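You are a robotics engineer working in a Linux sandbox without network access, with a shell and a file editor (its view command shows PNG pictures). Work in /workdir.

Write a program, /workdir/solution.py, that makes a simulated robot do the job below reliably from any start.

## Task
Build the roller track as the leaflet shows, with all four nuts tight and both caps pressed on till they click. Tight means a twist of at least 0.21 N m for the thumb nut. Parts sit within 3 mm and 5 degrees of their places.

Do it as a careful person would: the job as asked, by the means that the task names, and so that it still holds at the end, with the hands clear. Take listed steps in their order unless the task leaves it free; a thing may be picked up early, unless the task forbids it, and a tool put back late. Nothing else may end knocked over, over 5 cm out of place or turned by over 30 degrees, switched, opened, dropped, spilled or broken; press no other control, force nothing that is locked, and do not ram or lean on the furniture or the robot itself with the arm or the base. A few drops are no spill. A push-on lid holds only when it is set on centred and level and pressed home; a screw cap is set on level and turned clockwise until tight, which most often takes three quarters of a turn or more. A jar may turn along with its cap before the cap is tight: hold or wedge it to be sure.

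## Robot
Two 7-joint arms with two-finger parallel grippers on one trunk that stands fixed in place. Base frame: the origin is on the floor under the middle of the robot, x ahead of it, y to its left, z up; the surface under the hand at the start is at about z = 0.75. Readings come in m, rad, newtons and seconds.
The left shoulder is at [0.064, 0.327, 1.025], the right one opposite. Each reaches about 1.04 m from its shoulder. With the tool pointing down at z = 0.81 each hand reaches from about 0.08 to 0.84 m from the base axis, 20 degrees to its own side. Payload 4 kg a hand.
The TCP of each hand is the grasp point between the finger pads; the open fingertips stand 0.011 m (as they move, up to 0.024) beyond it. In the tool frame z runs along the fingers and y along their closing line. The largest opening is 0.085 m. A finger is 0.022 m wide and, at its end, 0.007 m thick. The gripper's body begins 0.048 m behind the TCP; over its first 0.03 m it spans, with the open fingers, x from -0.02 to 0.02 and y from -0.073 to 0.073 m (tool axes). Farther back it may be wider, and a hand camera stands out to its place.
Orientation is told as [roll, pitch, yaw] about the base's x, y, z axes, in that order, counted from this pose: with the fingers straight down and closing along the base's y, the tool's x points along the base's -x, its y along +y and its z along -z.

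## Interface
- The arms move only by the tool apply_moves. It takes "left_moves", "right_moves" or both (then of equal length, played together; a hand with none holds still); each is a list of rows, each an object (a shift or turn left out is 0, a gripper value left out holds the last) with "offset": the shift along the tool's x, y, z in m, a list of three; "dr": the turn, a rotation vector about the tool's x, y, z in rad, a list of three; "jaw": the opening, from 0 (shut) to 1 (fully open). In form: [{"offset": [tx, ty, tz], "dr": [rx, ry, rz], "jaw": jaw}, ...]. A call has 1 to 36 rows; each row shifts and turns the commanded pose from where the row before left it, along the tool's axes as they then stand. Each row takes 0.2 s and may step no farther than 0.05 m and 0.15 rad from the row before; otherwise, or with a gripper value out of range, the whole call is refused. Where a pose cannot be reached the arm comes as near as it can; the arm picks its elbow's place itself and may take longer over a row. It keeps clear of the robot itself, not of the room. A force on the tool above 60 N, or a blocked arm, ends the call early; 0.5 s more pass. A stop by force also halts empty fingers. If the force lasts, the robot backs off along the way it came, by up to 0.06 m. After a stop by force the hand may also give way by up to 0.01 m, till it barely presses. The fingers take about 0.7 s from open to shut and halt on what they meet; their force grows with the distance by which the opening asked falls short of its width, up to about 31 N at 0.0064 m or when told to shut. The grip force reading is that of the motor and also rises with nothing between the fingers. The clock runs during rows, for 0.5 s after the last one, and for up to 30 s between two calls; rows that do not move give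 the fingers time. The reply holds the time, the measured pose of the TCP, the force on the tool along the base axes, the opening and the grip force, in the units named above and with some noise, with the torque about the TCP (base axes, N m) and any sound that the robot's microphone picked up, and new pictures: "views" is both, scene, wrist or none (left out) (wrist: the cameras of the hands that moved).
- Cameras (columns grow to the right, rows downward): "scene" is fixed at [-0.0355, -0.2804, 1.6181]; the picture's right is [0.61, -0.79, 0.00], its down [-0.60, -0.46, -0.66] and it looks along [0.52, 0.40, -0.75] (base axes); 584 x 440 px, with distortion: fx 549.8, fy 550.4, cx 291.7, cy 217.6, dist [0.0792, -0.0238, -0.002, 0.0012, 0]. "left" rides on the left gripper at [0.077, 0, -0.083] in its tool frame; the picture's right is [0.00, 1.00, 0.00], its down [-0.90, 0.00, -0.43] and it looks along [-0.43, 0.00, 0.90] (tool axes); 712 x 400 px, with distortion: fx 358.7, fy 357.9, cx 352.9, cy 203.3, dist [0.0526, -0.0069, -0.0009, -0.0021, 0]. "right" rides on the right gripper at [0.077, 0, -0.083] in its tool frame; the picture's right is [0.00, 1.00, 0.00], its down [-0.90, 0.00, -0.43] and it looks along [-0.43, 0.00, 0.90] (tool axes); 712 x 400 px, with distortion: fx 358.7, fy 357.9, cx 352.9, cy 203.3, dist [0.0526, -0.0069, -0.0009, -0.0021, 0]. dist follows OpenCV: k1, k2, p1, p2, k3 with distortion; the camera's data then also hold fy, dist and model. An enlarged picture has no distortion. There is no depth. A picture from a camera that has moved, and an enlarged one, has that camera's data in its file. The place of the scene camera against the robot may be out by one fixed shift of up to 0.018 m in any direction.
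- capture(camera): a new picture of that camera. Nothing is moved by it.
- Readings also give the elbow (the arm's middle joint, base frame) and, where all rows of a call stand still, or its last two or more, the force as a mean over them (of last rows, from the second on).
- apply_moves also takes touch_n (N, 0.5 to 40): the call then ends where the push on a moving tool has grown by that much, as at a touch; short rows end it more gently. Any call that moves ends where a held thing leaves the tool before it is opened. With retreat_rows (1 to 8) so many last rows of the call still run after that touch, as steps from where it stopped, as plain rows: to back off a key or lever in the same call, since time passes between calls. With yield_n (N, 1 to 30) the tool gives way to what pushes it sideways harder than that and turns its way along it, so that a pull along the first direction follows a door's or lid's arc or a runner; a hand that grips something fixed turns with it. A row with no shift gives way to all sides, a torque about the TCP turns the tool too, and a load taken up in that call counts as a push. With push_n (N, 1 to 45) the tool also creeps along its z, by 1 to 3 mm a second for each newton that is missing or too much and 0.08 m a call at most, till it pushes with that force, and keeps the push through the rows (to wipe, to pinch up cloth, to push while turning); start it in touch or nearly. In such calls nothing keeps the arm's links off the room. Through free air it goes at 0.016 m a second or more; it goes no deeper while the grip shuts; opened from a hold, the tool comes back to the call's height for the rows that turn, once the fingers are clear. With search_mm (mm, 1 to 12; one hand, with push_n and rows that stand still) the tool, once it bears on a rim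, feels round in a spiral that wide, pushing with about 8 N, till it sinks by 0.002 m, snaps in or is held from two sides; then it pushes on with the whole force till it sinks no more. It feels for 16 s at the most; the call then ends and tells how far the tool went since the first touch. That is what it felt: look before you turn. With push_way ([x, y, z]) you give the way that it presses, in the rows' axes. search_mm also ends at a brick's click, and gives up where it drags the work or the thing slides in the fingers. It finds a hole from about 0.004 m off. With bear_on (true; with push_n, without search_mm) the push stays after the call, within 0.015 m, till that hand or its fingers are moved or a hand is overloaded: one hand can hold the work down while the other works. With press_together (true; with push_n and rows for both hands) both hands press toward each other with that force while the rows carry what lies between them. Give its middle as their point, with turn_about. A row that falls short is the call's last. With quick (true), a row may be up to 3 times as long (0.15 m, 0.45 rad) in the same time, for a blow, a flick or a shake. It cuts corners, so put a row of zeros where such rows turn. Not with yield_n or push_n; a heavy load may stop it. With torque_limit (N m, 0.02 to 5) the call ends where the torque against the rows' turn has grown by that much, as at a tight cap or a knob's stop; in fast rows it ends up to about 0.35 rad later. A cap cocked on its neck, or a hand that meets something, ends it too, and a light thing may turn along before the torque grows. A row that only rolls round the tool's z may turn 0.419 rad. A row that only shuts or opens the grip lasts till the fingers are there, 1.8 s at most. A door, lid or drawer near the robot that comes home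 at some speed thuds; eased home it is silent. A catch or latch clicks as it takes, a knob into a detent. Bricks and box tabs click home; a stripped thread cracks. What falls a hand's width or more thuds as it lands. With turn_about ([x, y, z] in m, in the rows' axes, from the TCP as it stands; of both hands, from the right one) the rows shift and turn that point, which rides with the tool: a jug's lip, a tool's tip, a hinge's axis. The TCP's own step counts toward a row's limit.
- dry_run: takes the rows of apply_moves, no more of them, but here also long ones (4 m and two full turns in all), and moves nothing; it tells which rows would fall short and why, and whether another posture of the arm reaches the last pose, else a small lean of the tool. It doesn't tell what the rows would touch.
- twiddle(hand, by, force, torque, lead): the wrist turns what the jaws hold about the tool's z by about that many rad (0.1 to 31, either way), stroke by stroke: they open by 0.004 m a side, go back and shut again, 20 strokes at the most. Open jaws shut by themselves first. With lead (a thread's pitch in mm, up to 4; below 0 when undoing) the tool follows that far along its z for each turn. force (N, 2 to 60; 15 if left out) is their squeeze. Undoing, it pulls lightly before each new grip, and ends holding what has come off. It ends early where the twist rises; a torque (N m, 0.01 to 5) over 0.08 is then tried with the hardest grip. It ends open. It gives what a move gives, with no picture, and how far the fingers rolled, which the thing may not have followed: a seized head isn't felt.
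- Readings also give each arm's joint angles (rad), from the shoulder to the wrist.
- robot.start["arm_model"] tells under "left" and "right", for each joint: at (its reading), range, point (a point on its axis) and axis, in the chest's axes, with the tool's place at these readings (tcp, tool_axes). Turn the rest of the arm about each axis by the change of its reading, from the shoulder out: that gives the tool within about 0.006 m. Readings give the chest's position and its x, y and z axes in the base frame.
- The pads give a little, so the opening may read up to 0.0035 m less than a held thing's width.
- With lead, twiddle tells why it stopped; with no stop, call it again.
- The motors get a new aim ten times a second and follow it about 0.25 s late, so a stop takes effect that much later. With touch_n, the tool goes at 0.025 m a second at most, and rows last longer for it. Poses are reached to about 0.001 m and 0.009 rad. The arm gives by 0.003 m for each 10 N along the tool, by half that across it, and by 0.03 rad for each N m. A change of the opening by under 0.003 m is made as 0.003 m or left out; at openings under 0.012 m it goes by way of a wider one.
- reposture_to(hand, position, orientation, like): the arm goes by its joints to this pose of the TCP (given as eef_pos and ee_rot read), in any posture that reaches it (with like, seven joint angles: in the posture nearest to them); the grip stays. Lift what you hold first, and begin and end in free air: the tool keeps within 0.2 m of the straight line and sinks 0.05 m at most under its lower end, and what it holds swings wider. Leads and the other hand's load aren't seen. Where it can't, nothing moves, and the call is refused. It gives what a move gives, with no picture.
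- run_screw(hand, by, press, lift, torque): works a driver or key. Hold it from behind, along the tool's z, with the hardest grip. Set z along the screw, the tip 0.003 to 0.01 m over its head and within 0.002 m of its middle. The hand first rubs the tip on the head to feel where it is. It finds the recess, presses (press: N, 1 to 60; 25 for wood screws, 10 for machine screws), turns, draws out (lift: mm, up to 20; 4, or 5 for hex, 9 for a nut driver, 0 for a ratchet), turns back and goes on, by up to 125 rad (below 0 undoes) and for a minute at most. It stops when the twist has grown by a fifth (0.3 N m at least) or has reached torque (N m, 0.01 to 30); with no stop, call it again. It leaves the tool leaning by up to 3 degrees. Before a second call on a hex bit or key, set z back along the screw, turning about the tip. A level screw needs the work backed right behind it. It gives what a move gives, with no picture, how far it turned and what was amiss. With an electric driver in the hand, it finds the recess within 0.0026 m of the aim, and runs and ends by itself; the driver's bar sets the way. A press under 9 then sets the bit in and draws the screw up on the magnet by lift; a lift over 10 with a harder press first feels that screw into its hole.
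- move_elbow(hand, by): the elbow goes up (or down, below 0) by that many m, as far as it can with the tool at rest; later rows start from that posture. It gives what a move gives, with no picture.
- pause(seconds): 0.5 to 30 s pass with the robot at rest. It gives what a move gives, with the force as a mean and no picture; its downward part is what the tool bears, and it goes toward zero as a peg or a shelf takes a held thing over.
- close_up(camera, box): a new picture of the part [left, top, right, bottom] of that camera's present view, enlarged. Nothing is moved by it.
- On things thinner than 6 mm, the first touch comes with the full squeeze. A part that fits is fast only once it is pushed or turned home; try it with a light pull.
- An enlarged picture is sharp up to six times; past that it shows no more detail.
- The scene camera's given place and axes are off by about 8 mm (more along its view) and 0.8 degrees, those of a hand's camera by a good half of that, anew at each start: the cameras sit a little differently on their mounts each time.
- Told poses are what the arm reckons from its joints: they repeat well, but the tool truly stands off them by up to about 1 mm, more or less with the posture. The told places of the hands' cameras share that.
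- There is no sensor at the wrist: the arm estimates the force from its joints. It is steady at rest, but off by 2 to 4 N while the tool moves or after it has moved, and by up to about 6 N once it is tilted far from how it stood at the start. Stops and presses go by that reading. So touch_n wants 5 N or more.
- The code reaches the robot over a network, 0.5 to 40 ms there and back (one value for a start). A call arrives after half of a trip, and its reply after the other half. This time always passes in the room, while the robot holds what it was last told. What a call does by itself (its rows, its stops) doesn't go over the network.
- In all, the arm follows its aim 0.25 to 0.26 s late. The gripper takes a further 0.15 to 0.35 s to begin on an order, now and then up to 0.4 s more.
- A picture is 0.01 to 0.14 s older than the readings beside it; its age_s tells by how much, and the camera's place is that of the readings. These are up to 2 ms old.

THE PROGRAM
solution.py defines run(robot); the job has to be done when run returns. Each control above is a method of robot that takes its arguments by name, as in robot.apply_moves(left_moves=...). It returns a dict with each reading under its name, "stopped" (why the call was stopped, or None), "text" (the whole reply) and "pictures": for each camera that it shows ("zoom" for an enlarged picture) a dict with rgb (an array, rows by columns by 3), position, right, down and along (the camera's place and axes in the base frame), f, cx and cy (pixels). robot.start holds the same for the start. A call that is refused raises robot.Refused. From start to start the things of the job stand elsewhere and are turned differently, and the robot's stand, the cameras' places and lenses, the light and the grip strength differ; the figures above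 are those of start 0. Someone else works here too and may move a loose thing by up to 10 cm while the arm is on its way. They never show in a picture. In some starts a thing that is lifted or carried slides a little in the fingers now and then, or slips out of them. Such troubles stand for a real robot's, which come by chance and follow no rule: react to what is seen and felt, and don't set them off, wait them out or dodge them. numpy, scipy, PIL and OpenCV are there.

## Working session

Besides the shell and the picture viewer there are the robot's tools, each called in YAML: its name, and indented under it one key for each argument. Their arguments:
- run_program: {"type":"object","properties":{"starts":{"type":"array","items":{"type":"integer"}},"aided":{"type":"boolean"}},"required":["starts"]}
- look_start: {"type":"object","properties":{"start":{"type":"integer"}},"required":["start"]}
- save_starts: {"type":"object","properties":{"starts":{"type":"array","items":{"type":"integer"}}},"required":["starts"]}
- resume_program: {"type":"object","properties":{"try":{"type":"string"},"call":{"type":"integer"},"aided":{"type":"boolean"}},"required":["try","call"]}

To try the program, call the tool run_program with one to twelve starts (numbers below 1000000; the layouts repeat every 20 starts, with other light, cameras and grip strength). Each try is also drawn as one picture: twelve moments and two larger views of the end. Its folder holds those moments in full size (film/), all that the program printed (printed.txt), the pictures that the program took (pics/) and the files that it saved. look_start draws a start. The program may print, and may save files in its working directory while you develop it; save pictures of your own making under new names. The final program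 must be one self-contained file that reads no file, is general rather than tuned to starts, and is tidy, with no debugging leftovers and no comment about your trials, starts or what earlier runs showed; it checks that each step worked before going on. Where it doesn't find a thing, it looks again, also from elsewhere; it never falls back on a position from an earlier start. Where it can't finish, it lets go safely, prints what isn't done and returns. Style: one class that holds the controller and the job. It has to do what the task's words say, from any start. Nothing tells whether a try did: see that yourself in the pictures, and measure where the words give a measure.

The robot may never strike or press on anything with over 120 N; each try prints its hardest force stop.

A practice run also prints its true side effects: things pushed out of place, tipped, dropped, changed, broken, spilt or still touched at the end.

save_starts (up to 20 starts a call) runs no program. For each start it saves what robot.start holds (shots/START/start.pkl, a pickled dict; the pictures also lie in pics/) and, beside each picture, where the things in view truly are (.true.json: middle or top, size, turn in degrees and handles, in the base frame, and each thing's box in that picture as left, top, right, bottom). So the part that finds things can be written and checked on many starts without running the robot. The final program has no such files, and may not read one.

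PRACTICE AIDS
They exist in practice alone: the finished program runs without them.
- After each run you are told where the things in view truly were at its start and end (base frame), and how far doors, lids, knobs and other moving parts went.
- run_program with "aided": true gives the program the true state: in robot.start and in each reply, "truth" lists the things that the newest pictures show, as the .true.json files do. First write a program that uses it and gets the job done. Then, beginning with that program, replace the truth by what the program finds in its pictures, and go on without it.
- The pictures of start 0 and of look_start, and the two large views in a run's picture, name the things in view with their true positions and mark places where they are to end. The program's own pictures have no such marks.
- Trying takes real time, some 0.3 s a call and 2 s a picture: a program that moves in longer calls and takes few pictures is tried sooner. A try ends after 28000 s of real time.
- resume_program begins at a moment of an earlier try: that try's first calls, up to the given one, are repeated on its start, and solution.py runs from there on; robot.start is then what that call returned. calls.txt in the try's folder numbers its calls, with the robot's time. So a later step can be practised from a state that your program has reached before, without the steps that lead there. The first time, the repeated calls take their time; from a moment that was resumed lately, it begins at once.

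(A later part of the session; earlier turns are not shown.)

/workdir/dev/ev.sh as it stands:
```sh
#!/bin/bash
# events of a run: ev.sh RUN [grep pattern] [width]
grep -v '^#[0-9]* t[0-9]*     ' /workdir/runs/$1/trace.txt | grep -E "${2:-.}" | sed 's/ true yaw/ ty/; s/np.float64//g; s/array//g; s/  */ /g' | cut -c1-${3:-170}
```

run_program:
  starts: [0,1,2,3,4,5,7,8,11,13,17,18]
  aided: true

```text
start 0: the program ran to its end; ended at 593 s after 336 calls; force stops 0; side effects: none; picture: runs/023_start0/film.png
truly, at the start (base frame, m): track frame middle [0.51, 0.125, 0.797], turned -90.0 degrees; steel roller middle [0.32, 0.425, 0.774], turned 0.0 degrees; steel roller middle [0.374, 0.425, 0.774], turned 0.0 degrees; steel roller middle [0.428, 0.425, 0.774], turned 0.0 degrees; steel roller middle [0.482, 0.425, 0.774], turned 0.0 degrees; steel roller middle [0.536, 0.425, 0.774], turned 0.0 degrees; steel roller middle [0.59, 0.425, 0.774], turned 0.0 degrees; guide rail middle [0.37, 0.13, 0.765], turned -90.0 degrees; guide rail middle [0.318, 0.13, 0.765], turned -90.0 degrees; end stop middle [0.378, -0.102, 0.773], turned -101.0 degrees; thumb nut middle [0.363, -0.17, 0.766], turned 109.0 degrees; thumb nut middle [0.626, -0.27, 0.762], turned -45.0 degrees; peg cap middle [0.657, -0.069, 0.758], turned 140.0 degrees; thumb nut middle [0.579, -0.155, 0.766], turned 29.0 degrees; thumb nut middle [0.506, -0.291, 0.758], turned 33.0 degrees; peg cap middle [0.551, -0.252, 0.766], turned 159.0 degrees
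truly, at the end (base frame, m): track frame middle [0.51, 0.125, 0.797], turned -90.0 degrees; steel roller middle [0.32, 0.425, 0.774], turned 0.0 degrees; steel roller middle [0.374, 0.425, 0.774], turned 0.0 degrees; steel roller middle [0.428, 0.425, 0.774], turned 0.0 degrees; steel roller middle [0.482, 0.425, 0.774], turned 0.0 degrees; steel roller middle [0.536, 0.425, 0.774], turned 0.0 degrees; steel roller middle [0.59, 0.425, 0.774], turned 0.0 degrees; guide rail middle [0.425, 0.141, 0.805], turned -90.0 degrees; guide rail middle [0.595, 0.141, 0.805], turned -90.0 degrees; end stop middle [0.378, -0.102, 0.773], turned -101.0 degrees; thumb nut middle [0.363, -0.17, 0.766], turned 109.0 degrees; thumb nut middle [0.626, -0.27, 0.762], turned -45.0 degrees; peg cap middle [0.657, -0.069, 0.758], turned 140.0 degrees; thumb nut middle [0.579, -0.155, 0.766], turned 29.0 degrees; thumb nut middle [0.506, -0.291, 0.758], turned 33.0 degrees; peg cap middle [0.551, -0.252, 0.766], turned 159.0 degrees
139 INJECTED drop mode 1 off 0.0281 yaw 0.07
233 INJECTED drop mode 2 off 0.0090 yaw -0.01
296 there is no way to grip the guide rail as it lies
394 INJECTED drop mode 0 off 0.0211 yaw 0.00
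475 there is no way to grip the guide rail as it lies
Not done: 6 of 6 rollers.
sim 593.2 real 932 calls 336

start 1: the program ran to its end; ended at 473 s after 278 calls; force stops 0; side effects: none; picture: runs/023_start1/film.png
truly, at the start (base frame, m): track frame middle [0.56, 0.075, 0.797], turned -90.0 degrees; steel roller middle [0.37, 0.375, 0.774], turned 0.0 degrees; steel roller middle [0.424, 0.375, 0.774], turned 0.0 degrees; steel roller middle [0.478, 0.375, 0.774], turned 0.0 degrees; steel roller middle [0.532, 0.375, 0.774], turned 0.0 degrees; steel roller middle [0.586, 0.375, 0.774], turned 0.0 degrees; steel roller middle [0.64, 0.375, 0.774], turned 0.0 degrees; guide rail middle [0.42, 0.08, 0.765], turned -90.0 degrees; guide rail middle [0.368, 0.08, 0.765], turned -90.0 degrees; end stop middle [0.709, -0.176, 0.77], turned -93.0 degrees; thumb nut middle [0.457, -0.142, 0.766], turned 144.0 degrees; thumb nut middle [0.652, -0.26, 0.766], turned 10.0 degrees; peg cap middle [0.538, -0.161, 0.766], turned 3.0 degrees; thumb nut middle [0.399, -0.242, 0.766], turned 150.0 degrees; thumb nut middle [0.463, -0.342, 0.758], turned 98.0 degrees; peg cap middle [0.381, -0.296, 0.766], turned -102.0 degrees
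truly, at the end (base frame, m): track frame middle [0.56, 0.075, 0.797], turned -90.0 degrees; steel roller middle [0.37, 0.375, 0.774], turned 0.0 degrees; steel roller middle [0.424, 0.375, 0.774], turned 0.0 degrees; steel roller middle [0.478, 0.375, 0.774], turned 0.0 degrees; steel roller middle [0.532, 0.375, 0.774], turned 0.0 degrees; steel roller middle [0.586, 0.375, 0.774], turned 0.0 degrees; steel roller middle [0.64, 0.375, 0.774], turned 0.0 degrees; guide rail middle [0.475, 0.089, 0.805], turned -90.0 degrees; guide rail middle [0.646, 0.09, 0.805], turned -90.0 degrees; end stop middle [0.709, -0.176, 0.77], turned -93.0 degrees; thumb nut middle [0.457, -0.142, 0.766], turned 144.0 degrees; thumb nut middle [0.652, -0.26, 0.766], turned 10.0 degrees; peg cap middle [0.538, -0.161, 0.766], turned 3.0 degrees; thumb nut middle [0.399, -0.242, 0.766], turned 150.0 degrees; thumb nut middle [0.463, -0.342, 0.758], turned 98.0 degrees; peg cap middle [0.381, -0.296, 0.766], turned -102.0 degrees
134 INJECTED drop mode 2 off 0.0187 yaw 0.02
200 the fingers met something above the guide rail
271 INJECTED drop mode 0 off 0.0216 yaw 0.00
368 INJECTED drop mode 1 off 0.0155 yaw 0.08
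Not done: 6 of 6 rollers.
sim 472.8 real 782 calls 278

start 2: the program ran to its end; ended at 1663 s after 1067 calls; force stops 0; side effects: none; picture: runs/023_start2/film.png
truly, at the start (base frame, m): track frame middle [0.71, -0.025, 0.797], turned -90.0 degrees; steel roller middle [0.52, 0.275, 0.774], turned 0.0 degrees; steel roller middle [0.574, 0.275, 0.774], turned 0.0 degrees; steel roller middle [0.628, 0.275, 0.774], turned 0.0 degrees; steel roller middle [0.682, 0.275, 0.774], turned 0.0 degrees; steel roller middle [0.736, 0.275, 0.774], turned 0.0 degrees; steel roller middle [0.79, 0.275, 0.774], turned 0.0 degrees; guide rail middle [0.57, -0.02, 0.765], turned -90.0 degrees; guide rail middle [0.518, -0.02, 0.765], turned -90.0 degrees; end stop middle [0.685, -0.248, 0.773], turned -90.0 degrees; thumb nut middle [0.585, -0.252, 0.766], turned 115.0 degrees; thumb nut middle [0.69, -0.36, 0.766], turned -49.0 degrees; peg cap middle [0.702, -0.288, 0.766], turned -146.0 degrees; thumb nut middle [0.858, -0.209, 0.758], turned -102.0 degrees; thumb nut middle [0.765, -0.439, 0.758], turned -4.0 degrees; peg cap middle [0.688, -0.432, 0.758], turned 7.0 degrees
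truly, at the end (base frame, m): track frame middle [0.71, -0.025, 0.797], turned -90.0 degrees; steel roller middle [0.52, 0.275, 0.774], turned 0.0 degrees; steel roller middle [0.574, 0.275, 0.774], turned 0.0 degrees; steel roller middle [0.628, 0.275, 0.774], turned 0.0 degrees; steel roller middle [0.682, 0.275, 0.774], turned 0.0 degrees; steel roller middle [0.736, 0.275, 0.774], turned 0.0 degrees; steel roller middle [0.79, 0.275, 0.774], turned 0.0 degrees; guide rail middle [0.626, -0.011, 0.805], turned -90.0 degrees; guide rail middle [0.659, -0.321, 0.765], turned 180.0 degrees; end stop middle [0.685, -0.248, 0.773], turned -90.0 degrees; thumb nut middle [0.585, -0.252, 0.766], turned 115.0 degrees; thumb nut middle [0.69, -0.36, 0.766], turned -49.0 degrees; peg cap middle [0.702, -0.288, 0.766], turned -146.0 degrees; thumb nut middle [0.858, -0.209, 0.758], turned -102.0 degrees; thumb nut middle [0.765, -0.439, 0.758], turned -4.0 degrees; peg cap middle [0.688, -0.432, 0.758], turned 7.0 degrees
134 INJECTED drop mode 0 off 0.0227 yaw 0.00
222 INJECTED drop mode 1 off 0.0285 yaw -0.11
294 INJECTED drop mode 2 off 0.0185 yaw -0.01
491 the guide rail could not be turned the right way up
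621 the guide rail could not be turned the right way up
748 the guide rail could not be turned the right way up
877 the guide rail could not be turned the right way up
1008 the guide rail could not be turned the right way up
1137 the guide rail could not be turned the right way up
1264 the guide rail could not be turned the right way up
1392 the guide rail could not be turned the right way up
1520 the guide rail could not be turned the right way up
1651 the guide rail could not be turned the right way up
Not done: 6 of 6 rollers.
Not done: 1 of 2 guide rails.
sim 1663.1 real 2172 calls 1067

start 3: the program ran to its end; ended at 489 s after 280 calls; force stops 0; side effects: none; picture: runs/023_start3/film.png
truly, at the start (base frame, m): track frame middle [0.66, 0.075, 0.797], turned -90.0 degrees; steel roller middle [0.47, 0.375, 0.774], turned 0.0 degrees; steel roller middle [0.524, 0.375, 0.774], turned 0.0 degrees; steel roller middle [0.578, 0.375, 0.774], turned 0.0 degrees; steel roller middle [0.632, 0.375, 0.774], turned 0.0 degrees; steel roller middle [0.686, 0.375, 0.774], turned 0.0 degrees; steel roller middle [0.74, 0.375, 0.774], turned 0.0 degrees; guide rail middle [0.52, 0.08, 0.765], turned -90.0 degrees; guide rail middle [0.468, 0.08, 0.765], turned -90.0 degrees; end stop middle [0.762, -0.13, 0.773], turned 90.0 degrees; thumb nut middle [0.512, -0.131, 0.766], turned -175.0 degrees; thumb nut middle [0.699, -0.341, 0.758], turned 95.0 degrees; peg cap middle [0.481, -0.236, 0.766], turned 161.0 degrees; thumb nut middle [0.607, -0.159, 0.766], turned 169.0 degrees; thumb nut middle [0.465, -0.111, 0.766], turned -138.0 degrees; peg cap middle [0.79, -0.328, 0.758], turned -158.0 degrees
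truly, at the end (base frame, m): track frame middle [0.66, 0.075, 0.797], turned -90.0 degrees; steel roller middle [0.47, 0.375, 0.774], turned 0.0 degrees; steel roller middle [0.524, 0.375, 0.774], turned 0.0 degrees; steel roller middle [0.578, 0.375, 0.774], turned 0.0 degrees; steel roller middle [0.632, 0.375, 0.774], turned 0.0 degrees; steel roller middle [0.686, 0.375, 0.774], turned 0.0 degrees; steel roller middle [0.74, 0.375, 0.774], turned 0.0 degrees; guide rail middle [0.575, 0.089, 0.805], turned -90.0 degrees; guide rail middle [0.745, 0.091, 0.805], turned -90.0 degrees; end stop middle [0.762, -0.13, 0.773], turned 90.0 degrees; thumb nut middle [0.512, -0.131, 0.766], turned -175.0 degrees; thumb nut middle [0.699, -0.341, 0.758], turned 95.0 degrees; peg cap middle [0.481, -0.236, 0.766], turned 161.0 degrees; thumb nut middle [0.606, -0.152, 0.766], turned 173.0 degrees; thumb nut middle [0.465, -0.111, 0.766], turned -138.0 degrees; peg cap middle [0.79, -0.328, 0.758], turned -158.0 degrees
133 INJECTED drop mode 1 off 0.0157 yaw 0.08
206 INJECTED drop mode 2 off 0.0237 yaw 0.02
302 INJECTED drop mode 0 off 0.0219 yaw 0.00
Not done: 6 of 6 rollers.
sim 488.6 real 777 calls 280

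start 4: the program ran to its end; ended at 827 s after 491 calls; force stops 0; side effects: rt guide on the floor; picture: runs/023_start4/film.png
truly, at the start (base frame, m): track frame middle [0.71, -0.075, 0.797], turned -90.0 degrees; steel roller middle [0.52, 0.225, 0.774], turned 0.0 degrees; steel roller middle [0.574, 0.225, 0.774], turned 0.0 degrees; steel roller middle [0.628, 0.225, 0.774], turned 0.0 degrees; steel roller middle [0.682, 0.225, 0.774], turned 0.0 degrees; steel roller middle [0.736, 0.225, 0.774], turned 0.0 degrees; steel roller middle [0.79, 0.225, 0.774], turned 0.0 degrees; guide rail middle [0.57, -0.07, 0.765], turned -90.0 degrees; guide rail middle [0.518, -0.07, 0.765], turned -90.0 degrees; end stop middle [0.582, -0.316, 0.773], turned -34.0 degrees; thumb nut middle [0.859, -0.222, 0.758], turned 149.0 degrees; thumb nut middle [0.784, -0.442, 0.766], turned -83.0 degrees; peg cap middle [0.726, -0.338, 0.766], turned -23.0 degrees; thumb nut middle [0.812, -0.382, 0.766], turned -177.0 degrees; thumb nut middle [0.498, -0.352, 0.766], turned 52.0 degrees; peg cap middle [0.643, -0.414, 0.766], turned 28.0 degrees
truly, at the end (base frame, m): track frame middle [0.71, -0.075, 0.797], turned -90.0 degrees; steel roller middle [0.52, 0.225, 0.774], turned 0.0 degrees; steel roller middle [0.574, 0.225, 0.774], turned 0.0 degrees; steel roller middle [0.628, 0.225, 0.774], turned 0.0 degrees; steel roller middle [0.682, 0.225, 0.774], turned 0.0 degrees; steel roller middle [0.736, 0.225, 0.774], turned 0.0 degrees; steel roller middle [0.79, 0.225, 0.774], turned 0.0 degrees; guide rail middle [0.375, -0.051, 0.009], turned -90.0 degrees; guide rail middle [0.625, -0.061, 0.805], turned -90.0 degrees; end stop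 middle [0.582, -0.316, 0.773], turned -34.0 degrees; thumb nut middle [0.859, -0.222, 0.758], turned 149.0 degrees; thumb nut middle [0.784, -0.442, 0.766], turned -83.0 degrees; peg cap middle [0.726, -0.338, 0.766], turned -23.0 degrees; thumb nut middle [0.812, -0.382, 0.766], turned -177.0 degrees; thumb nut middle [0.498, -0.352, 0.766], turned 52.0 degrees; peg cap middle [0.643, -0.414, 0.766], turned 28.0 degrees
131 INJECTED drop mode 2 off -0.0041 yaw -0.02
203 INJECTED drop mode 0 off 0.0207 yaw 0.00
287 INJECTED drop mode 1 off 0.0170 yaw -0.09
360 no loose guide rail is in sight
398 there is no way to grip the guide rail as it lies
453 no loose guide rail is in sight
503 no loose guide rail is in sight
549 there is no way to grip the guide rail as it lies
603 no loose guide rail is in sight
652 there is no way to grip the guide rail as it lies
703 there is no way to grip the guide rail as it lies
758 no loose guide rail is in sight
807 no loose guide rail is in sight
Not done: 6 of 6 rollers.
Not done: 1 of 2 guide rails.
sim 827.0 real 1179 calls 491

start 5: the program ran to its end; ended at 476 s after 265 calls; force stops 0; side effects: none; picture: runs/023_start5/film.png
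truly, at the start (base frame, m): track frame middle [0.668, 0.078, 0.797], turned -90.0 degrees; steel roller middle [0.479, 0.379, 0.774], turned 0.0 degrees; steel roller middle [0.533, 0.379, 0.774], turned 0.0 degrees; steel roller middle [0.587, 0.378, 0.774], turned 0.0 degrees; steel roller middle [0.641, 0.378, 0.774], turned 0.0 degrees; steel roller middle [0.695, 0.378, 0.774], turned 0.0 degrees; steel roller middle [0.749, 0.378, 0.774], turned 0.0 degrees; guide rail middle [0.528, 0.084, 0.765], turned -90.0 degrees; guide rail middle [0.476, 0.084, 0.765], turned -90.0 degrees; end stop middle [0.793, -0.232, 0.771], turned -145.0 degrees; thumb nut middle [0.705, -0.126, 0.766], turned 81.0 degrees; thumb nut middle [0.566, -0.312, 0.766], turned 12.0 degrees; peg cap middle [0.509, -0.09, 0.766], turned 51.0 degrees; thumb nut middle [0.556, -0.151, 0.766], turned 119.0 degrees; peg cap middle [0.453, -0.191, 0.766], turned 79.0 degrees; track board middle [0.613, 0.083, 0.763], turned -90.0 degrees
truly, at the end (base frame, m): track frame middle [0.668, 0.078, 0.797], turned -90.0 degrees; steel roller middle [0.479, 0.379, 0.774], turned 0.0 degrees; steel roller middle [0.533, 0.379, 0.774], turned 0.0 degrees; steel roller middle [0.587, 0.378, 0.774], turned 0.0 degrees; steel roller middle [0.641, 0.378, 0.774], turned 0.0 degrees; steel roller middle [0.695, 0.378, 0.774], turned 0.0 degrees; steel roller middle [0.749, 0.378, 0.774], turned 0.0 degrees; guide rail middle [0.583, 0.094, 0.805], turned -90.0 degrees; guide rail middle [0.753, 0.094, 0.805], turned -90.0 degrees; end stop middle [0.793, -0.232, 0.771], turned -145.0 degrees; thumb nut middle [0.705, -0.126, 0.766], turned 81.0 degrees; thumb nut middle [0.751, -0.338, 0.758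], turned -25.0 degrees
142 INJECTED drop mode 0 off 0.0211 yaw 0.00
242 INJECTED drop mode 1 off 0.0141 yaw 0.10
315 INJECTED drop mode 2 off 0.0086 yaw -0.00
Not done: 6 of 6 rollers.
sim 475.5 real 736 calls 265

start 7: the program ran to its end; ended at 596 s after 343 calls; force stops 0; side effects: none; picture: runs/023_start7/film.png
truly, at the start (base frame, m): track frame middle [0.51, 0.025, 0.797], turned -90.0 degrees; steel roller middle [0.32, 0.325, 0.774], turned 0.0 degrees; steel roller middle [0.374, 0.325, 0.774], turned 0.0 degrees; steel roller middle [0.428, 0.325, 0.774], turned 0.0 degrees; steel roller middle [0.482, 0.325, 0.774], turned 0.0 degrees; steel roller middle [0.536, 0.325, 0.774], turned 0.0 degrees; steel roller middle [0.59, 0.325, 0.774], turned 0.0 degrees; guide rail middle [0.37, 0.03, 0.765], turned -90.0 degrees; guide rail middle [0.318, 0.03, 0.765], turned -90.0 degrees; end stop middle [0.481, -0.167, 0.773], turned 88.0 degrees; thumb nut middle [0.429, -0.28, 0.766], turned -117.0 degrees; thumb nut middle [0.282, -0.158, 0.761], turned 122.0 degrees; peg cap middle [0.657, -0.207, 0.758], turned -79.0 degrees; thumb nut middle [0.656, -0.139, 0.758], turned 10.0 degrees; thumb nut middle [0.314, -0.359, 0.766], turned -75.0 degrees; peg cap middle [0.441, -0.366, 0.766], turned 123.0 degrees
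truly, at the end (base frame, m): track frame middle [0.51, 0.025, 0.797], turned -90.0 degrees; steel roller middle [0.32, 0.325, 0.774], turned 0.0 degrees; steel roller middle [0.374, 0.325, 0.774], turned 0.0 degrees; steel roller middle [0.428, 0.325, 0.774], turned 0.0 degrees; steel roller middle [0.482, 0.325, 0.774], turned 0.0 degrees; steel roller middle [0.536, 0.325, 0.774], turned 0.0 degrees; steel roller middle [0.59, 0.325, 0.774], turned 0.0 degrees; guide rail middle [0.425, 0.04, 0.805], turned -90.0 degrees; guide rail middle [0.594, 0.039, 0.805], turned -90.0 degrees; end stop middle [0.481, -0.167, 0.773], turned 88.0 degrees; thumb nut middle [0.429, -0.28, 0.766], turned -117.0 degrees; thumb nut middle [0.282, -0.158, 0.761], turned 122.0 degrees; peg cap middle [0.657, -0.207, 0.758], turned -79.0 degrees; thumb nut middle [0.656, -0.139, 0.758], turned 10.0 degrees; thumb nut middle [0.314, -0.359, 0.766], turned -75.0 degrees; peg cap middle [0.441, -0.366, 0.766], turned 123.0 degrees
truly, parts that move: used tissue carton first short base flap turns from 90 (shut) to 0 (open) degrees: -8.8 at the start, -8.8 to -8.8 on the way, -8.8 at the end; flat cup carton first short base flap turns from 90 (shut) to 0 (open) degrees: 0.1 at the start, 0.1 to 0.1 on the way, 0.1 at the end
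127 INJECTED drop mode 2 off 0.0208 yaw 0.01
223 INJECTED drop mode 0 off 0.0224 yaw 0.00
307 there is no way to grip the guide rail as it lies
417 INJECTED drop mode 1 off 0.0252 yaw -0.02
455 there is no way to grip the guide rail as it lies
Not done: 6 of 6 rollers.
sim 595.9 real 870 calls 343

start 8: the program ran to its end; ended at 439 s after 257 calls; force stops 0; side effects: none; picture: runs/023_start8/film.png
truly, at the start (base frame, m): track frame middle [0.51, 0.025, 0.797], turned -90.0 degrees; steel roller middle [0.32, 0.325, 0.774], turned 0.0 degrees; steel roller middle [0.374, 0.325, 0.774], turned 0.0 degrees; steel roller middle [0.428, 0.325, 0.774], turned 0.0 degrees; steel roller middle [0.482, 0.325, 0.774], turned 0.0 degrees; steel roller middle [0.536, 0.325, 0.774], turned 0.0 degrees; steel roller middle [0.59, 0.325, 0.774], turned 0.0 degrees; guide rail middle [0.37, 0.03, 0.765], turned -90.0 degrees; guide rail middle [0.318, 0.03, 0.765], turned -90.0 degrees; end stop middle [0.38, -0.2, 0.773], turned 60.0 degrees; thumb nut middle [0.549, -0.276, 0.766], turned -57.0 degrees; thumb nut middle [0.495, -0.363, 0.766], turned -166.0 degrees; peg cap middle [0.436, -0.286, 0.766], turned -19.0 degrees; thumb nut middle [0.635, -0.23, 0.758], turned -106.0 degrees; thumb nut middle [0.325, -0.324, 0.766], turned 51.0 degrees; peg cap middle [0.631, -0.318, 0.758], turned 167.0 degrees
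truly, at the end (base frame, m): track frame middle [0.51, 0.025, 0.797], turned -90.0 degrees; steel roller middle [0.32, 0.325, 0.774], turned 0.0 degrees; steel roller middle [0.374, 0.325, 0.774], turned 0.0 degrees; steel roller middle [0.428, 0.325, 0.774], turned 0.0 degrees; steel roller middle [0.482, 0.325, 0.774], turned 0.0 degrees; steel roller middle [0.536, 0.325, 0.774], turned 0.0 degrees; steel roller middle [0.59, 0.325, 0.774], turned 0.0 degrees; guide rail middle [0.425, 0.04, 0.805], turned -90.0 degrees; guide rail middle [0.595, 0.039, 0.805], turned -90.0 degrees; end stop middle [0.38, -0.2, 0.773], turned 60.0 degrees; thumb nut middle [0.549, -0.276, 0.766], turned -57.0 degrees; thumb nut middle [0.495, -0.363, 0.766], turned -166.0 degrees; thumb nut middle [0.635, -0.23, 0.758], turned -106.0 degrees; peg cap middle [0.631, -0.318, 0.758], turned 167.0 degrees; marker pen middle [0.605, 0.525, 0.759], turned 7.0 degrees; new tape roll middle [0.605, 0.615, 0.774], turned -90.0 degrees
truly, parts that move: used tissue carton first short base flap turns from 90 (shut) to 0 (open) degrees: -8.8 at the start, -8.8 to -8.8 on the way, -8.8 at the end; flat cup carton first short base flap turns from 90 (shut) to 0 (open) degrees: 0.1 at the start, 0.1 to 0.1 on the way, 0.1 at the end
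130 INJECTED drop mode 0 off 0.0222 yaw 0.00
243 INJECTED drop mode 1 off 0.0182 yaw -0.01
316 INJECTED drop mode 2 off 0.0217 yaw -0.01
Not done: 6 of 6 rollers.
sim 439.1 real 640 calls 257

start 11: the program ran to its end; ended at 561 s after 330 calls; force stops 0; side effects: none; picture: runs/023_start11/film.png
truly, at the start (base frame, m): track frame middle [0.51, -0.075, 0.797], turned -90.0 degrees; steel roller middle [0.32, 0.225, 0.774], turned 0.0 degrees; steel roller middle [0.374, 0.225, 0.774], turned 0.0 degrees; steel roller middle [0.428, 0.225, 0.774], turned 0.0 degrees; steel roller middle [0.482, 0.225, 0.774], turned 0.0 degrees; steel roller middle [0.536, 0.225, 0.774], turned 0.0 degrees; steel roller middle [0.59, 0.225, 0.774], turned 0.0 degrees; guide rail middle [0.37, -0.07, 0.765], turned -90.0 degrees; guide rail middle [0.318, -0.07, 0.765], turned -90.0 degrees; end stop middle [0.471, -0.313, 0.773], turned -99.0 degrees; thumb nut middle [0.321, -0.304, 0.766], turned 45.0 degrees; thumb nut middle [0.441, -0.469, 0.766], turned 101.0 degrees; peg cap middle [0.509, -0.373, 0.766], turned -142.0 degrees; thumb nut middle [0.379, -0.25, 0.766], turned -46.0 degrees; thumb nut middle [0.63, -0.486, 0.758], turned -145.0 degrees; peg cap middle [0.358, -0.417, 0.766], turned 149.0 degrees
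truly, at the end (base frame, m): track frame middle [0.51, -0.075, 0.797], turned -90.0 degrees; steel roller middle [0.32, 0.225, 0.774], turned 0.0 degrees; steel roller middle [0.482, 0.225, 0.774], turned 0.0 degrees; steel roller middle [0.536, 0.225, 0.774], turned 0.0 degrees; steel roller middle [0.59, 0.225, 0.774], turned 0.0 degrees; guide rail middle [0.425, -0.061, 0.805], turned -90.0 degrees; guide rail middle [0.595, -0.059, 0.805], turned -90.0 degrees; end stop middle [0.471, -0.313, 0.773], turned -99.0 degrees; thumb nut middle [0.321, -0.304, 0.766], turned 45.0 degrees; thumb nut middle [0.441, -0.469, 0.766], turned 101.0 degrees; peg cap middle [0.509, -0.373, 0.766], turned -142.0 degrees; thumb nut middle [0.379, -0.25, 0.766], turned -46.0 degrees; thumb nut middle [0.63, -0.486, 0.758], turned -145.0 degrees; peg cap middle [0.358, -0.417, 0.766], turned 149.0 degrees; new tape roll middle [0.605, 0.515, 0.774], turned -90.0 degrees; marker pen middle [0.605, 0.425, 0.759], turned 7.0 degrees
139 INJECTED drop mode 0 off 0.0215 yaw 0.00
229 INJECTED drop mode 1 off 0.0224 yaw -0.01
307 there is no way to grip the guide rail as it lies
376 INJECTED drop mode 2 off -0.0042 yaw 0.01
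461 the guide rail looks different each time
Not done: 6 of 6 rollers.
sim 560.9 real 821 calls 330

start 13: the program ran to its end; ended at 625 s after 361 calls; force stops 0; side effects: none; picture: runs/023_start13/film.png
truly, at the start (base frame, m): track frame middle [0.56, 0.025, 0.797], turned -90.0 degrees; steel roller middle [0.37, 0.325, 0.774], turned 0.0 degrees; steel roller middle [0.424, 0.325, 0.774], turned 0.0 degrees; steel roller middle [0.478, 0.325, 0.774], turned 0.0 degrees; steel roller middle [0.532, 0.325, 0.774], turned 0.0 degrees; steel roller middle [0.586, 0.325, 0.774], turned 0.0 degrees; steel roller middle [0.64, 0.325, 0.774], turned 0.0 degrees; guide rail middle [0.42, 0.03, 0.765], turned -90.0 degrees; guide rail middle [0.368, 0.03, 0.765], turned -90.0 degrees; end stop middle [0.691, -0.25, 0.765], turned 176.0 degrees; thumb nut middle [0.455, -0.218, 0.766], turned 174.0 degrees; thumb nut middle [0.353, -0.276, 0.766], turned -136.0 degrees; peg cap middle [0.415, -0.205, 0.766], turned 78.0 degrees; thumb nut middle [0.539, -0.233, 0.766], turned 148.0 degrees; thumb nut middle [0.434, -0.391, 0.758], turned -125.0 degrees; peg cap middle [0.356, -0.359, 0.766], turned 39.0 degrees
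truly, at the end (base frame, m): track frame middle [0.56, 0.025, 0.797], turned -90.0 degrees; steel roller middle [0.37, 0.325, 0.774], turned 0.0 degrees; steel roller middle [0.424, 0.325, 0.774], turned 0.0 degrees; steel roller middle [0.478, 0.325, 0.774], turned 0.0 degrees; steel roller middle [0.532, 0.325, 0.774], turned 0.0 degrees; steel roller middle [0.586, 0.325, 0.774], turned 0.0 degrees; steel roller middle [0.64, 0.325, 0.774], turned 0.0 degrees; guide rail middle [0.475, 0.041, 0.805], turned -90.0 degrees; guide rail middle [0.645, 0.04, 0.805], turned -90.0 degrees; thumb nut middle [0.455, -0.218, 0.766], turned 174.0 degrees; thumb nut middle [0.353, -0.276, 0.766], turned -136.0 degrees; peg cap middle [0.415, -0.205, 0.766], turned 78.0 degrees; thumb nut middle [0.434, -0.391, 0.758], turned -125.0 degrees; peg cap middle [0.356, -0.359, 0.766], turned 39.0 degrees; marker pen middle [0.655, 0.525, 0.759], turned 7.0 degrees; new tape roll middle [0.655, 0.615, 0.774], turned -90.0 degrees
128 INJECTED drop mode 2 off 0.0107 yaw -0.01
193 the fingers met something above the guide rail
233 there is no way to grip the guide rail as it lies
341 INJECTED drop mode 0 off 0.0207 yaw 0.00
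420 there is no way to grip the guide rail as it lies
522 INJECTED drop mode 1 off 0.0133 yaw -0.11
Not done: 6 of 6 rollers.
sim 625.1 real 949 calls 361

start 17: the program ran to its end; ended at 673 s after 382 calls; force stops 0; side effects: none; picture: runs/023_start17/film.png
truly, at the start (base frame, m): track frame middle [0.56, 0.025, 0.797], turned -90.0 degrees; steel roller middle [0.37, 0.325, 0.774], turned 0.0 degrees; steel roller middle [0.424, 0.325, 0.774], turned 0.0 degrees; steel roller middle [0.478, 0.325, 0.774], turned 0.0 degrees; steel roller middle [0.532, 0.325, 0.774], turned 0.0 degrees; steel roller middle [0.586, 0.325, 0.774], turned 0.0 degrees; steel roller middle [0.64, 0.325, 0.774], turned 0.0 degrees; guide rail middle [0.42, 0.03, 0.765], turned -90.0 degrees; guide rail middle [0.368, 0.03, 0.765], turned -90.0 degrees; end stop middle [0.396, -0.208, 0.773], turned -97.0 degrees; thumb nut middle [0.689, -0.137, 0.758], turned -38.0 degrees; thumb nut middle [0.686, -0.378, 0.758], turned 65.0 degrees; peg cap middle [0.539, -0.214, 0.766], turned 111.0 degrees; thumb nut middle [0.708, -0.21, 0.758], turned -29.0 degrees; thumb nut middle [0.372, -0.357, 0.766], turned -4.0 degrees; peg cap middle [0.489, -0.322, 0.766], turned 93.0 degrees
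truly, at the end (base frame, m): track frame middle [0.56, 0.025, 0.797], turned -90.0 degrees; steel roller middle [0.37, 0.325, 0.774], turned 0.0 degrees; steel roller middle [0.424, 0.325, 0.774], turned 0.0 degrees; steel roller middle [0.478, 0.325, 0.774], turned 0.0 degrees; steel roller middle [0.532, 0.325, 0.774], turned 0.0 degrees; steel roller middle [0.586, 0.325, 0.774], turned 0.0 degrees; steel roller middle [0.64, 0.325, 0.774], turned 0.0 degrees; guide rail middle [0.474, 0.04, 0.805], turned -90.0 degrees; guide rail middle [0.645, 0.04, 0.805], turned -90.0 degrees; end stop middle [0.396, -0.208, 0.773], turned -97.0 degrees; thumb nut middle [0.689, -0.137, 0.758], turned -38.0 degrees; thumb nut middle [0.686, -0.378, 0.758], turned 65.0 degrees; peg cap middle [0.539, -0.214, 0.766], turned 111.0 degrees; thumb nut middle [0.708, -0.21, 0.758], turned -29.0 degrees; thumb nut middle [0.372, -0.357, 0.766], turned -4.0 degrees; peg cap middle [0.489, -0.322, 0.766], turned 93.0 degrees
119 the fingers met something above the guide rail
194 INJECTED drop mode 0 off 0.0213 yaw 0.00
298 there is no way to grip the guide rail as it lies
383 INJECTED drop mode 1 off 0.0136 yaw 0.06
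444 there is no way to grip the guide rail as it lies
570 INJECTED drop mode 2 off 0.0131 yaw -0.03
Not done: 6 of 6 rollers.
sim 672.5 real 987 calls 382

start 18: the program ran to its end; ended at 856 s after 481 calls; force stops 0; side effects: rt guide on the floor; picture: runs/023_start18/film.png
truly, at the start (base frame, m): track frame middle [0.61, 0.075, 0.797], turned -90.0 degrees; steel roller middle [0.42, 0.375, 0.774], turned 0.0 degrees; steel roller middle [0.474, 0.375, 0.774], turned 0.0 degrees; steel roller middle [0.528, 0.375, 0.774], turned 0.0 degrees; steel roller middle [0.582, 0.375, 0.774], turned 0.0 degrees; steel roller middle [0.636, 0.375, 0.774], turned 0.0 degrees; steel roller middle [0.69, 0.375, 0.774], turned 0.0 degrees; guide rail middle [0.47, 0.08, 0.765], turned -90.0 degrees; guide rail middle [0.418, 0.08, 0.765], turned -90.0 degrees; end stop middle [0.692, -0.152, 0.773], turned -85.0 degrees; thumb nut middle [0.673, -0.205, 0.766], turned -5.0 degrees; thumb nut middle [0.43, -0.292, 0.766], turned 160.0 degrees; peg cap middle [0.745, -0.069, 0.758], turned 144.0 degrees; thumb nut middle [0.729, -0.217, 0.759], turned 26.0 degrees; thumb nut middle [0.729, -0.286, 0.759], turned -10.0 degrees; peg cap middle [0.412, -0.338, 0.758], turned -97.0 degrees
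truly, at the end (base frame, m): track frame middle [0.61, 0.075, 0.797], turned -90.0 degrees; steel roller middle [0.42, 0.375, 0.774], turned 0.0 degrees; steel roller middle [0.474, 0.375, 0.774], turned 0.0 degrees; steel roller middle [0.528, 0.375, 0.774], turned 0.0 degrees; steel roller middle [0.582, 0.375, 0.774], turned 0.0 degrees; steel roller middle [0.636, 0.375, 0.774], turned 0.0 degrees; steel roller middle [0.69, 0.375, 0.774], turned 0.0 degrees; guide rail middle [0.524, 0.089, 0.805], turned -90.0 degrees; guide rail middle [0.296, 0.026, 0.009], turned 114.0 degrees; end stop middle [0.692, -0.152, 0.773], turned -85.0 degrees; thumb nut middle [0.673, -0.205, 0.766], turned -5.0 degrees; thumb nut middle [0.43, -0.292, 0.766], turned 160.0 degrees; peg cap middle [0.745, -0.069, 0.758], turned 144.0 degrees; thumb nut middle [0.729, -0.217, 0.759], turned 26.0 degrees; thumb nut middle [0.729, -0.286, 0.759], turned -10.0 degrees; peg cap middle [0.412, -0.338, 0.758], turned -97.0 degrees
truly, parts that move: flat cup carton second long base flap turns from 90 (shut) to 0 (open) degrees: 0 at the start, 0 to 0 on the way, 0 at the end; flat cup carton first short base flap turns from 90 (shut) to 0 (open) degrees: 0.1 at the start, 0.1 to 0.1 on the way, 0.1 at the end
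134 INJECTED drop mode 1 off 0.0120 yaw -0.07
207 INJECTED drop mode 2 off 0.0018 yaw 0.02
342 no loose guide rail is in sight
378 no loose guide rail is in sight
454 the guide rail is not where it was
539 the guide rail is not where it was
580 no loose guide rail is in sight
630 no loose guide rail is in sight
683 no loose guide rail is in sight
736 no loose guide rail is in sight
784 no loose guide rail is in sight
832 no loose guide rail is in sight
Not done: 6 of 6 rollers.
Not done: 1 of 2 guide rails.
sim 855.6 real 1167 calls 481
```

```bash
cd /workdir; f() { dev/ev.sh $1 'loose|TROUBLE|plandrag|identify|plan .*\(|confirm' 210 | awk -F'[t ]' -v a=$2 -v b=$3 '{split($0,w," "); t=substr(w[2],2)+0; if(t>=a&&t<=b) print}'; }; echo 2; f 023_start2 290 500; echo; echo 4; f 023_start4 200 370; echo; echo 18; f 023_start18 200 345; echo; echo 17; f 023_start17 0 160
```

```text
2
#169 t294 TROUBLE INJECTED drop mode 2 off 0.0185 yaw -0.01
#200 t333 loose [([0.545, -0.029, 0.766], [0.1, 0.99, -0.0], (1.0)), ([0.564, -0.039, 0.768], [0.09, 1.0, 0.0], (0.0))]
#200 t333 plandrag guide rail left [ 0.0199 -0.0019 0. ] yaw 175 [ 0.0139 -0.0013 0.0332]
#203 t354 identify sup 0.78 [0.83 0.83 0.83 0.94] guide rail [ 0.5632 -0.0394 0.7681] z[ 1. -0.09 -0. ] x[0.095 0.996] err [-0.8 0.6 1.1] ty -95.0 tilt 90
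#203 t354 plandrag guide rail left [ 0.0199 -0.0019 0. ] yaw 175 [ 0.0139 -0.0013 0.0332]
#211 t368 identify sup 0.60 [0.89] guide rail [ 0.5691 -0.0398 0.7653] z[ 0. -0. 1.] x[0.071 0.997] err [0.1 1.2 0.3] ty -94.0 tilt 180
#211 t368 plandrag guide rail left [ 0.0134 -0.0323 0. ] yaw 142 [0. 0. 0.0307]
#214 t373 identify sup 0.63 [0.89 0.95] guide rail [ 0.5692 -0.0399 0.7654] z[ 0. -0. 1.] x[0.071 0.997] err [0.2 1.1 0.4] ty -94.0 tilt 180
#214 t373 plandrag guide rail left [ 0.0134 -0.0323 0. ] yaw 142 [0. 0. 0.0307]
#222 t389 identify sup 0.95 [0.91] guide rail [ 0.5839 -0.0719 0.7656] z[0. 0. 1.] x[0.069 0.998] err [-0.1 1.1 0.6] ty -94.0 tilt 180
#222 t389 plan guide rail {} 0.2s ('left', 1.16, 'pick', ([86., -0., 0.]), 'place', ([90., 0., 0.]), 'grip', ([-0. , -0. , 19.4]), 0.005)
#225 t392 identify sup 0.97 [0.91 0.92] guide rail [ 0.584 -0.0719 0.7657] z[0. 0. 1.] x[0.069 0.998] err [-0. 1.1 0.7] ty -94.0 tilt 180
#225 t392 plan guide rail {} 0.1s ('left', 1.06, 'pick', ([86., -0., 0.]), 'place', ([90., 0., 0.]), 'grip', ([ 0. , -0. , 19.4]), 0.005)
#240 t409 confirm True sup 0.90 [0.8 0.2 0. ] guide rail [ 0.6256 -0.0089 0.805 ] z[0. 0. 1.] x[0.003 1. ] err [-0.4 2.1 0. ] ty -90.0 tilt 180
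#240 t409 plan guide rail {'final': False, 'slant': 0, 'onward': [0, 0]} 0.2s ('right', 0.29, 'pick', ([-96., -0., 0.]), 'place', ([-180., 0., 0.]), 'grip', ([ 0. , 0. , 19.4]), 0.011)
#245 t421 identify sup 0.67 [0.8 0.98 0.87 0.85] guide rail [ 0.5451 -0.0291 0.7661] z[-0. -0. 1.] x[0.102 0.995] err [0.1 0.9 1.1] ty -96.0 tilt 0
#245 t421 plan guide rail {'final': False, 'slant': 0, 'onward': [0, 0]} 0.2s ('right', 0.03, 'pick', ([-96., 0., -0.]), 'place', ([-180., 0., 0.]), 'grip', ([ 0. , 0. , 19.4]), 0.011)
#257 t441 identify sup 0.95 [0.92] guide rail [ 0.6529 -0.3203 0.7667] z[-0. -0. 1.] x[1. 0.006] err [0.9 0.7 1.7] ty -180.0 tilt 0
#257 t441 plan guide rail {'final': False, 'slant': 0, 'onward': [0, 0]} 0.3s ('right', 0.0, 'pick', ([-180., 0., -0.]), 'place', ([-180., 0., 0.]), 'grip', ([-0. , -0. , 19.4]), 0.011)
#259 t443 identify sup 0.97 [0.91 0.92] guide rail [ 0.6532 -0.3203 0.7672] z[-0. 0. 1.] x[1. 0.005] err [1.2 0.7 2.2] ty -180.0 tilt 0
#259 t443 plan guide rail {'final': False, 'slant': 0, 'onward': [0, 0]} 0.3s ('right', 0.0, 'pick', ([-180., -0., -0.]), 'place', ([-180., 0., 0.]), 'grip', ([-0. , 0. , 19.4]), 0.011)
#270 t457 identify sup 0.94 [0.91] guide rail [ 0.6536 -0.3209 0.767 ] z[-0. -0. 1.] x[1. 0.006] err [1.6 0.1 2. ] ty -180.0 tilt 0
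#270 t457 plan guide rail {'final': False, 'slant': 0, 'onward': [0, 0]} 0.2s ('right', 0.0, 'pick', ([-180., 0., -0.]), 'place', ([-180., 0., 0.]), 'grip', ([ 0. , -0. , 19.4]), 0.011)
#272 t459 identify sup 0.96 [0.91 0.91] guide rail [ 0.6538 -0.3209 0.7673] z[-0. -0. 1.] x[1. 0.006] err [1.8 0.1 2.3] ty -180.0 tilt 0
#272 t459 plan guide rail {'final': False, 'slant': 0, 'onward': [0, 0]} 0.1s ('right', 0.0, 'pick', ([-180., 0., -0.]), 'place', ([-180., -0., 0.]), 'grip', ([-0. , -0. , 19.4]), 0.011)
#283 t474 identify sup 0.94 [0.91] guide rail [ 0.6538 -0.3199 0.7674] z[-0. 0. 1.] x[1. 0.004] err [1.8 0.1 2.4] ty -180.0 tilt 0
#283 t474 plan guide rail {'final': False, 'slant': 0, 'onward': [0, 0]} 0.1s ('right', 0.0, 'pick', ([-180., -0., -0.]), 'place', ([-180., 0., 0.]), 'grip', ([ 0. , 0. , 19.4]), 0.011)
#285 t476 identify sup 0.96 [0.91 0.91] guide rail [ 0.653 -0.3201 0.7666] z[-0. 0. 1.] x[1. 0.004] err [ 1. -0.1 1.6] ty -180.0 tilt 0
#285 t476 plan guide rail {'final': False, 'slant': 0, 'onward': [0, 0]} 0.1s ('right', 0.0, 'pick', ([-180., -0., -0.]), 'place', ([-180., 0., 0.]), 'grip', ([ 0. , -0. , 19.4]), 0.011)
#296 t491 identify sup 0.94 [0.91] guide rail [ 0.653 -0.32 0.7671] z[-0. -0. 1.] x[ 1. -0.] err [1. 0. 2.1] ty 180.0 tilt 0
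#296 t491 TROUBLE the guide rail could not be turned the right way up

4
#117 t203 TROUBLE INJECTED drop mode 0 off 0.0207 yaw 0.00
#154 t252 loose [([0.52, -0.071, 0.767], [0.0, 1.0, 0.0], (1.0)), ([0.52, 0.085, 0.767], [0.0, 1.0, -0.01], (1.0))]
#154 t252 plan guide rail {} 0.3s ('right', 0.31, 'pick', ([-90., 0., -0.]), 'place', ([-90., -0., -0.]), 'grip', ([-0. , 0. , 19.4]), 0.011)
#154 t252 plan guide rail {} 0.2s ('right', 0.31, 'pick', ([-90., 0., -0.]), 'place', ([-90., -0., -0.]), 'grip', ([-0. , 0. , 19.4]), 0.011)
#158 t274 identify sup 0.87 [0.91 0.8 0.75 0.79] guide rail [ 0.5209 -0.0709 0.7654] z[ 0. -0. 1.] x[-0.003 1. ] err [1.9 0.1 0.4] ty -90.0 tilt 0
#158 t274 plan guide rail {} 0.1s ('right', 0.07, 'pick', ([-90., 0., 0.]), 'place', ([-90., -0., -0.]), 'grip', ([ 0. , 0. , 19.4]), 0.011)
#167 t287 TROUBLE INJECTED drop mode 1 off 0.0170 yaw -0.09
#198 t327 loose [([0.538, 0.084, 0.78], [0.08, 0.99, 0.1], (0.99))]
#198 t327 plan guide rail {} 0.3s ('left', 0.28, 'pick', ([85., -4., -0.]), 'place', ([ 90., -10., -0.]), 'grip', ([ 0. , 0. , 19.4]), 0.011)
#198 t327 plan guide rail {} 0.3s ('left', 0.28, 'pick', ([85., -4., -0.]), 'place', ([ 90., -10., -0.]), 'grip', ([ 0. , 0. , 19.4]), 0.011)
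#201 t343 identify sup 0.89 [0.78 0.85 0.83 0.91] guide rail [0.5377 0.084 0.7804] z[-0.02 -0.1 0.99] x[0.085 0.991] err [ 0.7 -1. 1.4] ty -95.0 tilt 6
#201 t343 plan guide rail {} 0.3s ('left', 0.18, 'pick', ([85., -4., -0.]), 'place', ([ 90., -10., -0.]), 'grip', ([ 0. , -0. , 19.4]), 0.011)
#216 t360 confirm True sup 0.92 [ 1.1 -0. 0.6] guide rail [ 0.6263 -0.0611 0.8063] z[ 0. -0. 1.] x[-0.001 1. ] err [ 1.3 -0.1 1.3] ty -90.0 tilt 0
#216 t360 TROUBLE no loose guide rail is in sight

18
#116 t207 TROUBLE INJECTED drop mode 2 off 0.0018 yaw 0.02
#147 t245 loose [([0.503, 0.063, 0.765], [0.0, 1.0, -0.01], (1.0))]
#147 t245 plandrag guide rail left [-0.035 0. 0. ] yaw 150 [-0.0069 0.004 0.032 ]
#150 t267 identify sup 0.73 [0.8 0.42 0.68 0.86] guide rail [0.502 0.0638 0.7664] z[0. 0. 1.] x[0.003 1. ] err [1. 0.8 1.4] ty -90.0 tilt 180
#150 t267 plandrag guide rail left [-0.035 0. 0. ] yaw -180 [0. 0. 0.0307]
#153 t272 identify sup 0.71 [0.39 0.6 0.9 0.86] guide rail [0.5018 0.0639 0.7663] z[-0. 0. 1.] x[0.003 1. ] err [0.8 0.9 1.3] ty -90.0 tilt 180
#153 t272 plandrag guide rail right [-0.0323 0.0134 0. ] yaw -142 [-0.0063 -0.0049 0.0307]
#158 t290 identify sup 0.83 [0.62 0.87 0.83 0.75] guide rail [0.5019 0.0635 0.7665] z[ 0. -0. 1.] x[0.004 1. ] err [0.9 0.5 1.5] ty -90.0 tilt 180
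#158 t290 plandrag guide rail left [-0.035 0. 0. ] yaw -180 [0. 0. 0.0307]
#163 t305 identify sup 0.90 [0.89 0.82 0.7 0.89] guide rail [0.5018 0.0637 0.7663] z[-0. -0. 1.] x[0.004 1. ] err [0.8 0.7 1.3] ty -90.0 tilt 180
#163 t305 plandrag guide rail left [-0.035 0. 0. ] yaw -180 [0. 0. 0.0307]
#171 t321 identify sup 0.95 [0.92] guide rail [0.4699 0.0633 0.7661] z[-0. 0. 1.] x[0.052 0.999] err [0.9 1.3 1.1] ty -93.0 tilt 180
#171 t321 plan guide rail {} 0.3s ('left', 0.23, 'pick', ([87., -0., -0.]), 'place', ([90., 0., 0.]), 'grip', ([ 0. , -0. , 19.4]), 0.011)
#174 t325 identify sup 0.96 [0.92 0.92] guide rail [0.4701 0.0632 0.7663] z[0. 0. 1.] x[0.053 0.999] err [1.1 1.2 1.3] ty -93.0 tilt 180
#174 t325 plan guide rail {} 0.2s ('left', 0.06, 'pick', ([87., -0., 0.]), 'place', ([90., 0., 0.]), 'grip', ([-0. , 0. , 19.4]), 0.011)
#189 t342 confirm True sup 0.91 [1. 0.3 0.1] guide rail [0.5263 0.0898 0.8057] z[ 0. -0. 1.] x[-0.001 1. ] err [2.3 0.8 0.7] ty -90.0 tilt 180
#189 t342 TROUBLE no loose guide rail is in sight

17
#61 t92 loose [([0.418, 0.029, 0.765], [0.0, 1.0, 0.0], (1.0)), ([0.366, 0.029, 0.765], [0.0, 1.0, 0.0], (1.0))]
#61 t92 plan guide rail {} 0.5s ('left', 0.12, 'pick', ([90., 0., 0.]), 'place', ([90., 0., 0.]), 'grip', ([ 0. , 0. , 19.4]), 0.011)
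#61 t92 plan guide rail {} 0.4s ('left', 0.12, 'pick', ([90., 0., 0.]), 'place', ([90., 0., 0.]), 'grip', ([ 0. , 0. , 19.4]), 0.011)
#64 t113 identify sup 0.90 [0.82 0.78 0.86 0.92] guide rail [0.4194 0.0286 0.767 ] z[0. 0. 1.] x[-0. 1.] err [-0.6 -1.4 2. ] ty -90.0 tilt 0
#64 t113 plan guide rail {} 0.4s ('left', 0.06, 'pick', ([90., -0., 0.]), 'place', ([90., 0., 0.]), 'grip', ([ 0. , -0. , 19.4]), 0.011)
#67 t119 TROUBLE the fingers met something above the guide rail
#98 t158 loose [([0.428, -0.022, 0.766], [0.01, 1.0, -0.0], (1.0)), ([0.367, 0.029, 0.766], [0.0, 1.0, -0.0], (1.0))]
#98 t158 plan guide rail {} 0.1s ('left', 0.2, 'pick', ([90., -0., 0.]), 'place', ([90., 0., 0.]), 'grip', ([-0. , 0. , 19.4]), 0.011)
#98 t158 plan guide rail {} 0.1s ('left', 0.2, 'pick', ([90., -0., 0.]), 'place', ([90., 0., 0.]), 'grip', ([-0. , 0. , 19.4]), 0.011)
```

```bash
cd /workdir; ls runs/022_start106; for r in 022_start102 022_start106 022_start129 018_start109 018_start119; do echo == $r; dev/ev.sh $r 'identify|TROUBLE' 170 | grep -B1 -A1 'TROUBLE.*\(left the tool\|slipped\)' | grep -v TROUBLE; done; grep -c INJECTED.*rail runs/0[12]*/trace.txt | grep -v ':0' | awk -F: '{s+=$2} END {print s}'
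```

```text
calls.txt
film
film.png
log.pkl
pics
printed.txt
solution.py
trace.txt
== 022_start102
#347 t588 identify sup 0.73 [0.32 0.69 0.61 0.72] thumb nut [ 0.7646 -0.4391 0.7601] z[0. 0. 1.] x[0.672 0.74 ] 
#387 t660 identify sup 0.69 [0.67 0.46 0.52 0.77] thumb nut [ 0.7491 -0.3235 0.7665] z[0. 0. 1.] x[0.171 0.985] 
== 022_start106
#217 t357 identify sup 0.94 [0.79 0.89 0.93 0.89] guide rail [ 0.5183 -0.022 0.766 ] z[0. 0. 1.] x[0. 1.] 
#282 t481 identify sup 0.95 [0.86 0.91 0.93 0.88] guide rail [ 0.5202 -0.0229 0.7663] z[0. 0. 1.] x[0.001 1. ] 
--
#492 t1549 identify sup 0.95 [0.86 0.93 0.81 0.91] end stop [ 0.6861 -0.2491 0.7739] z[0. 0. 1.] x[ 1. -0.002] 
#532 t1624 identify sup 0.95 [0.86 0.91 0.85 0.91] end stop [ 0.6718 -0.2415 0.7738] z[ 0. -0. 1.] x[-0.986 0.167] 
== 022_start129
#217 t358 identify sup 0.94 [0.83 0.88 0.93 0.89] guide rail [0.4718 0.085 0.7654] z[0. 0. 1.] x[0.005 1. ] 
#282 t487 identify sup 0.95 [0.79 0.93 0.9 0.89] guide rail [0.4716 0.085 0.7658] z[-0. -0. 1.] x[0.004 1. ] 
== 018_start109
#211 t345 identify sup 0.92 [0.8 0.85 0.91 0.88] guide rail [0.4725 0.0848 0.764 ] z[-0. 0. 1.] x[0.005 1. ] 
#276 t474 identify sup 0.91 [0.81 0.87 0.82 0.87] guide rail [0.4726 0.0856 0.7646] z[-0. 0. 1.] x[0.003 1. ] 
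== 018_start119
#411 t1383 identify sup 0.91 [0.86 0.77 0.9 0.87] end stop [ 0.522 -0.1738 0.7717] z[ 0. -0. 1.] x[1. 0.01] 
#450 t1467 identify sup 0.85 [0.79 0.75 0.75 0.89] end stop [ 0.5259 -0.1375 0.7679] z[ 0.16 -0.99 -0. ] x[0.986 0.164] 
111
```

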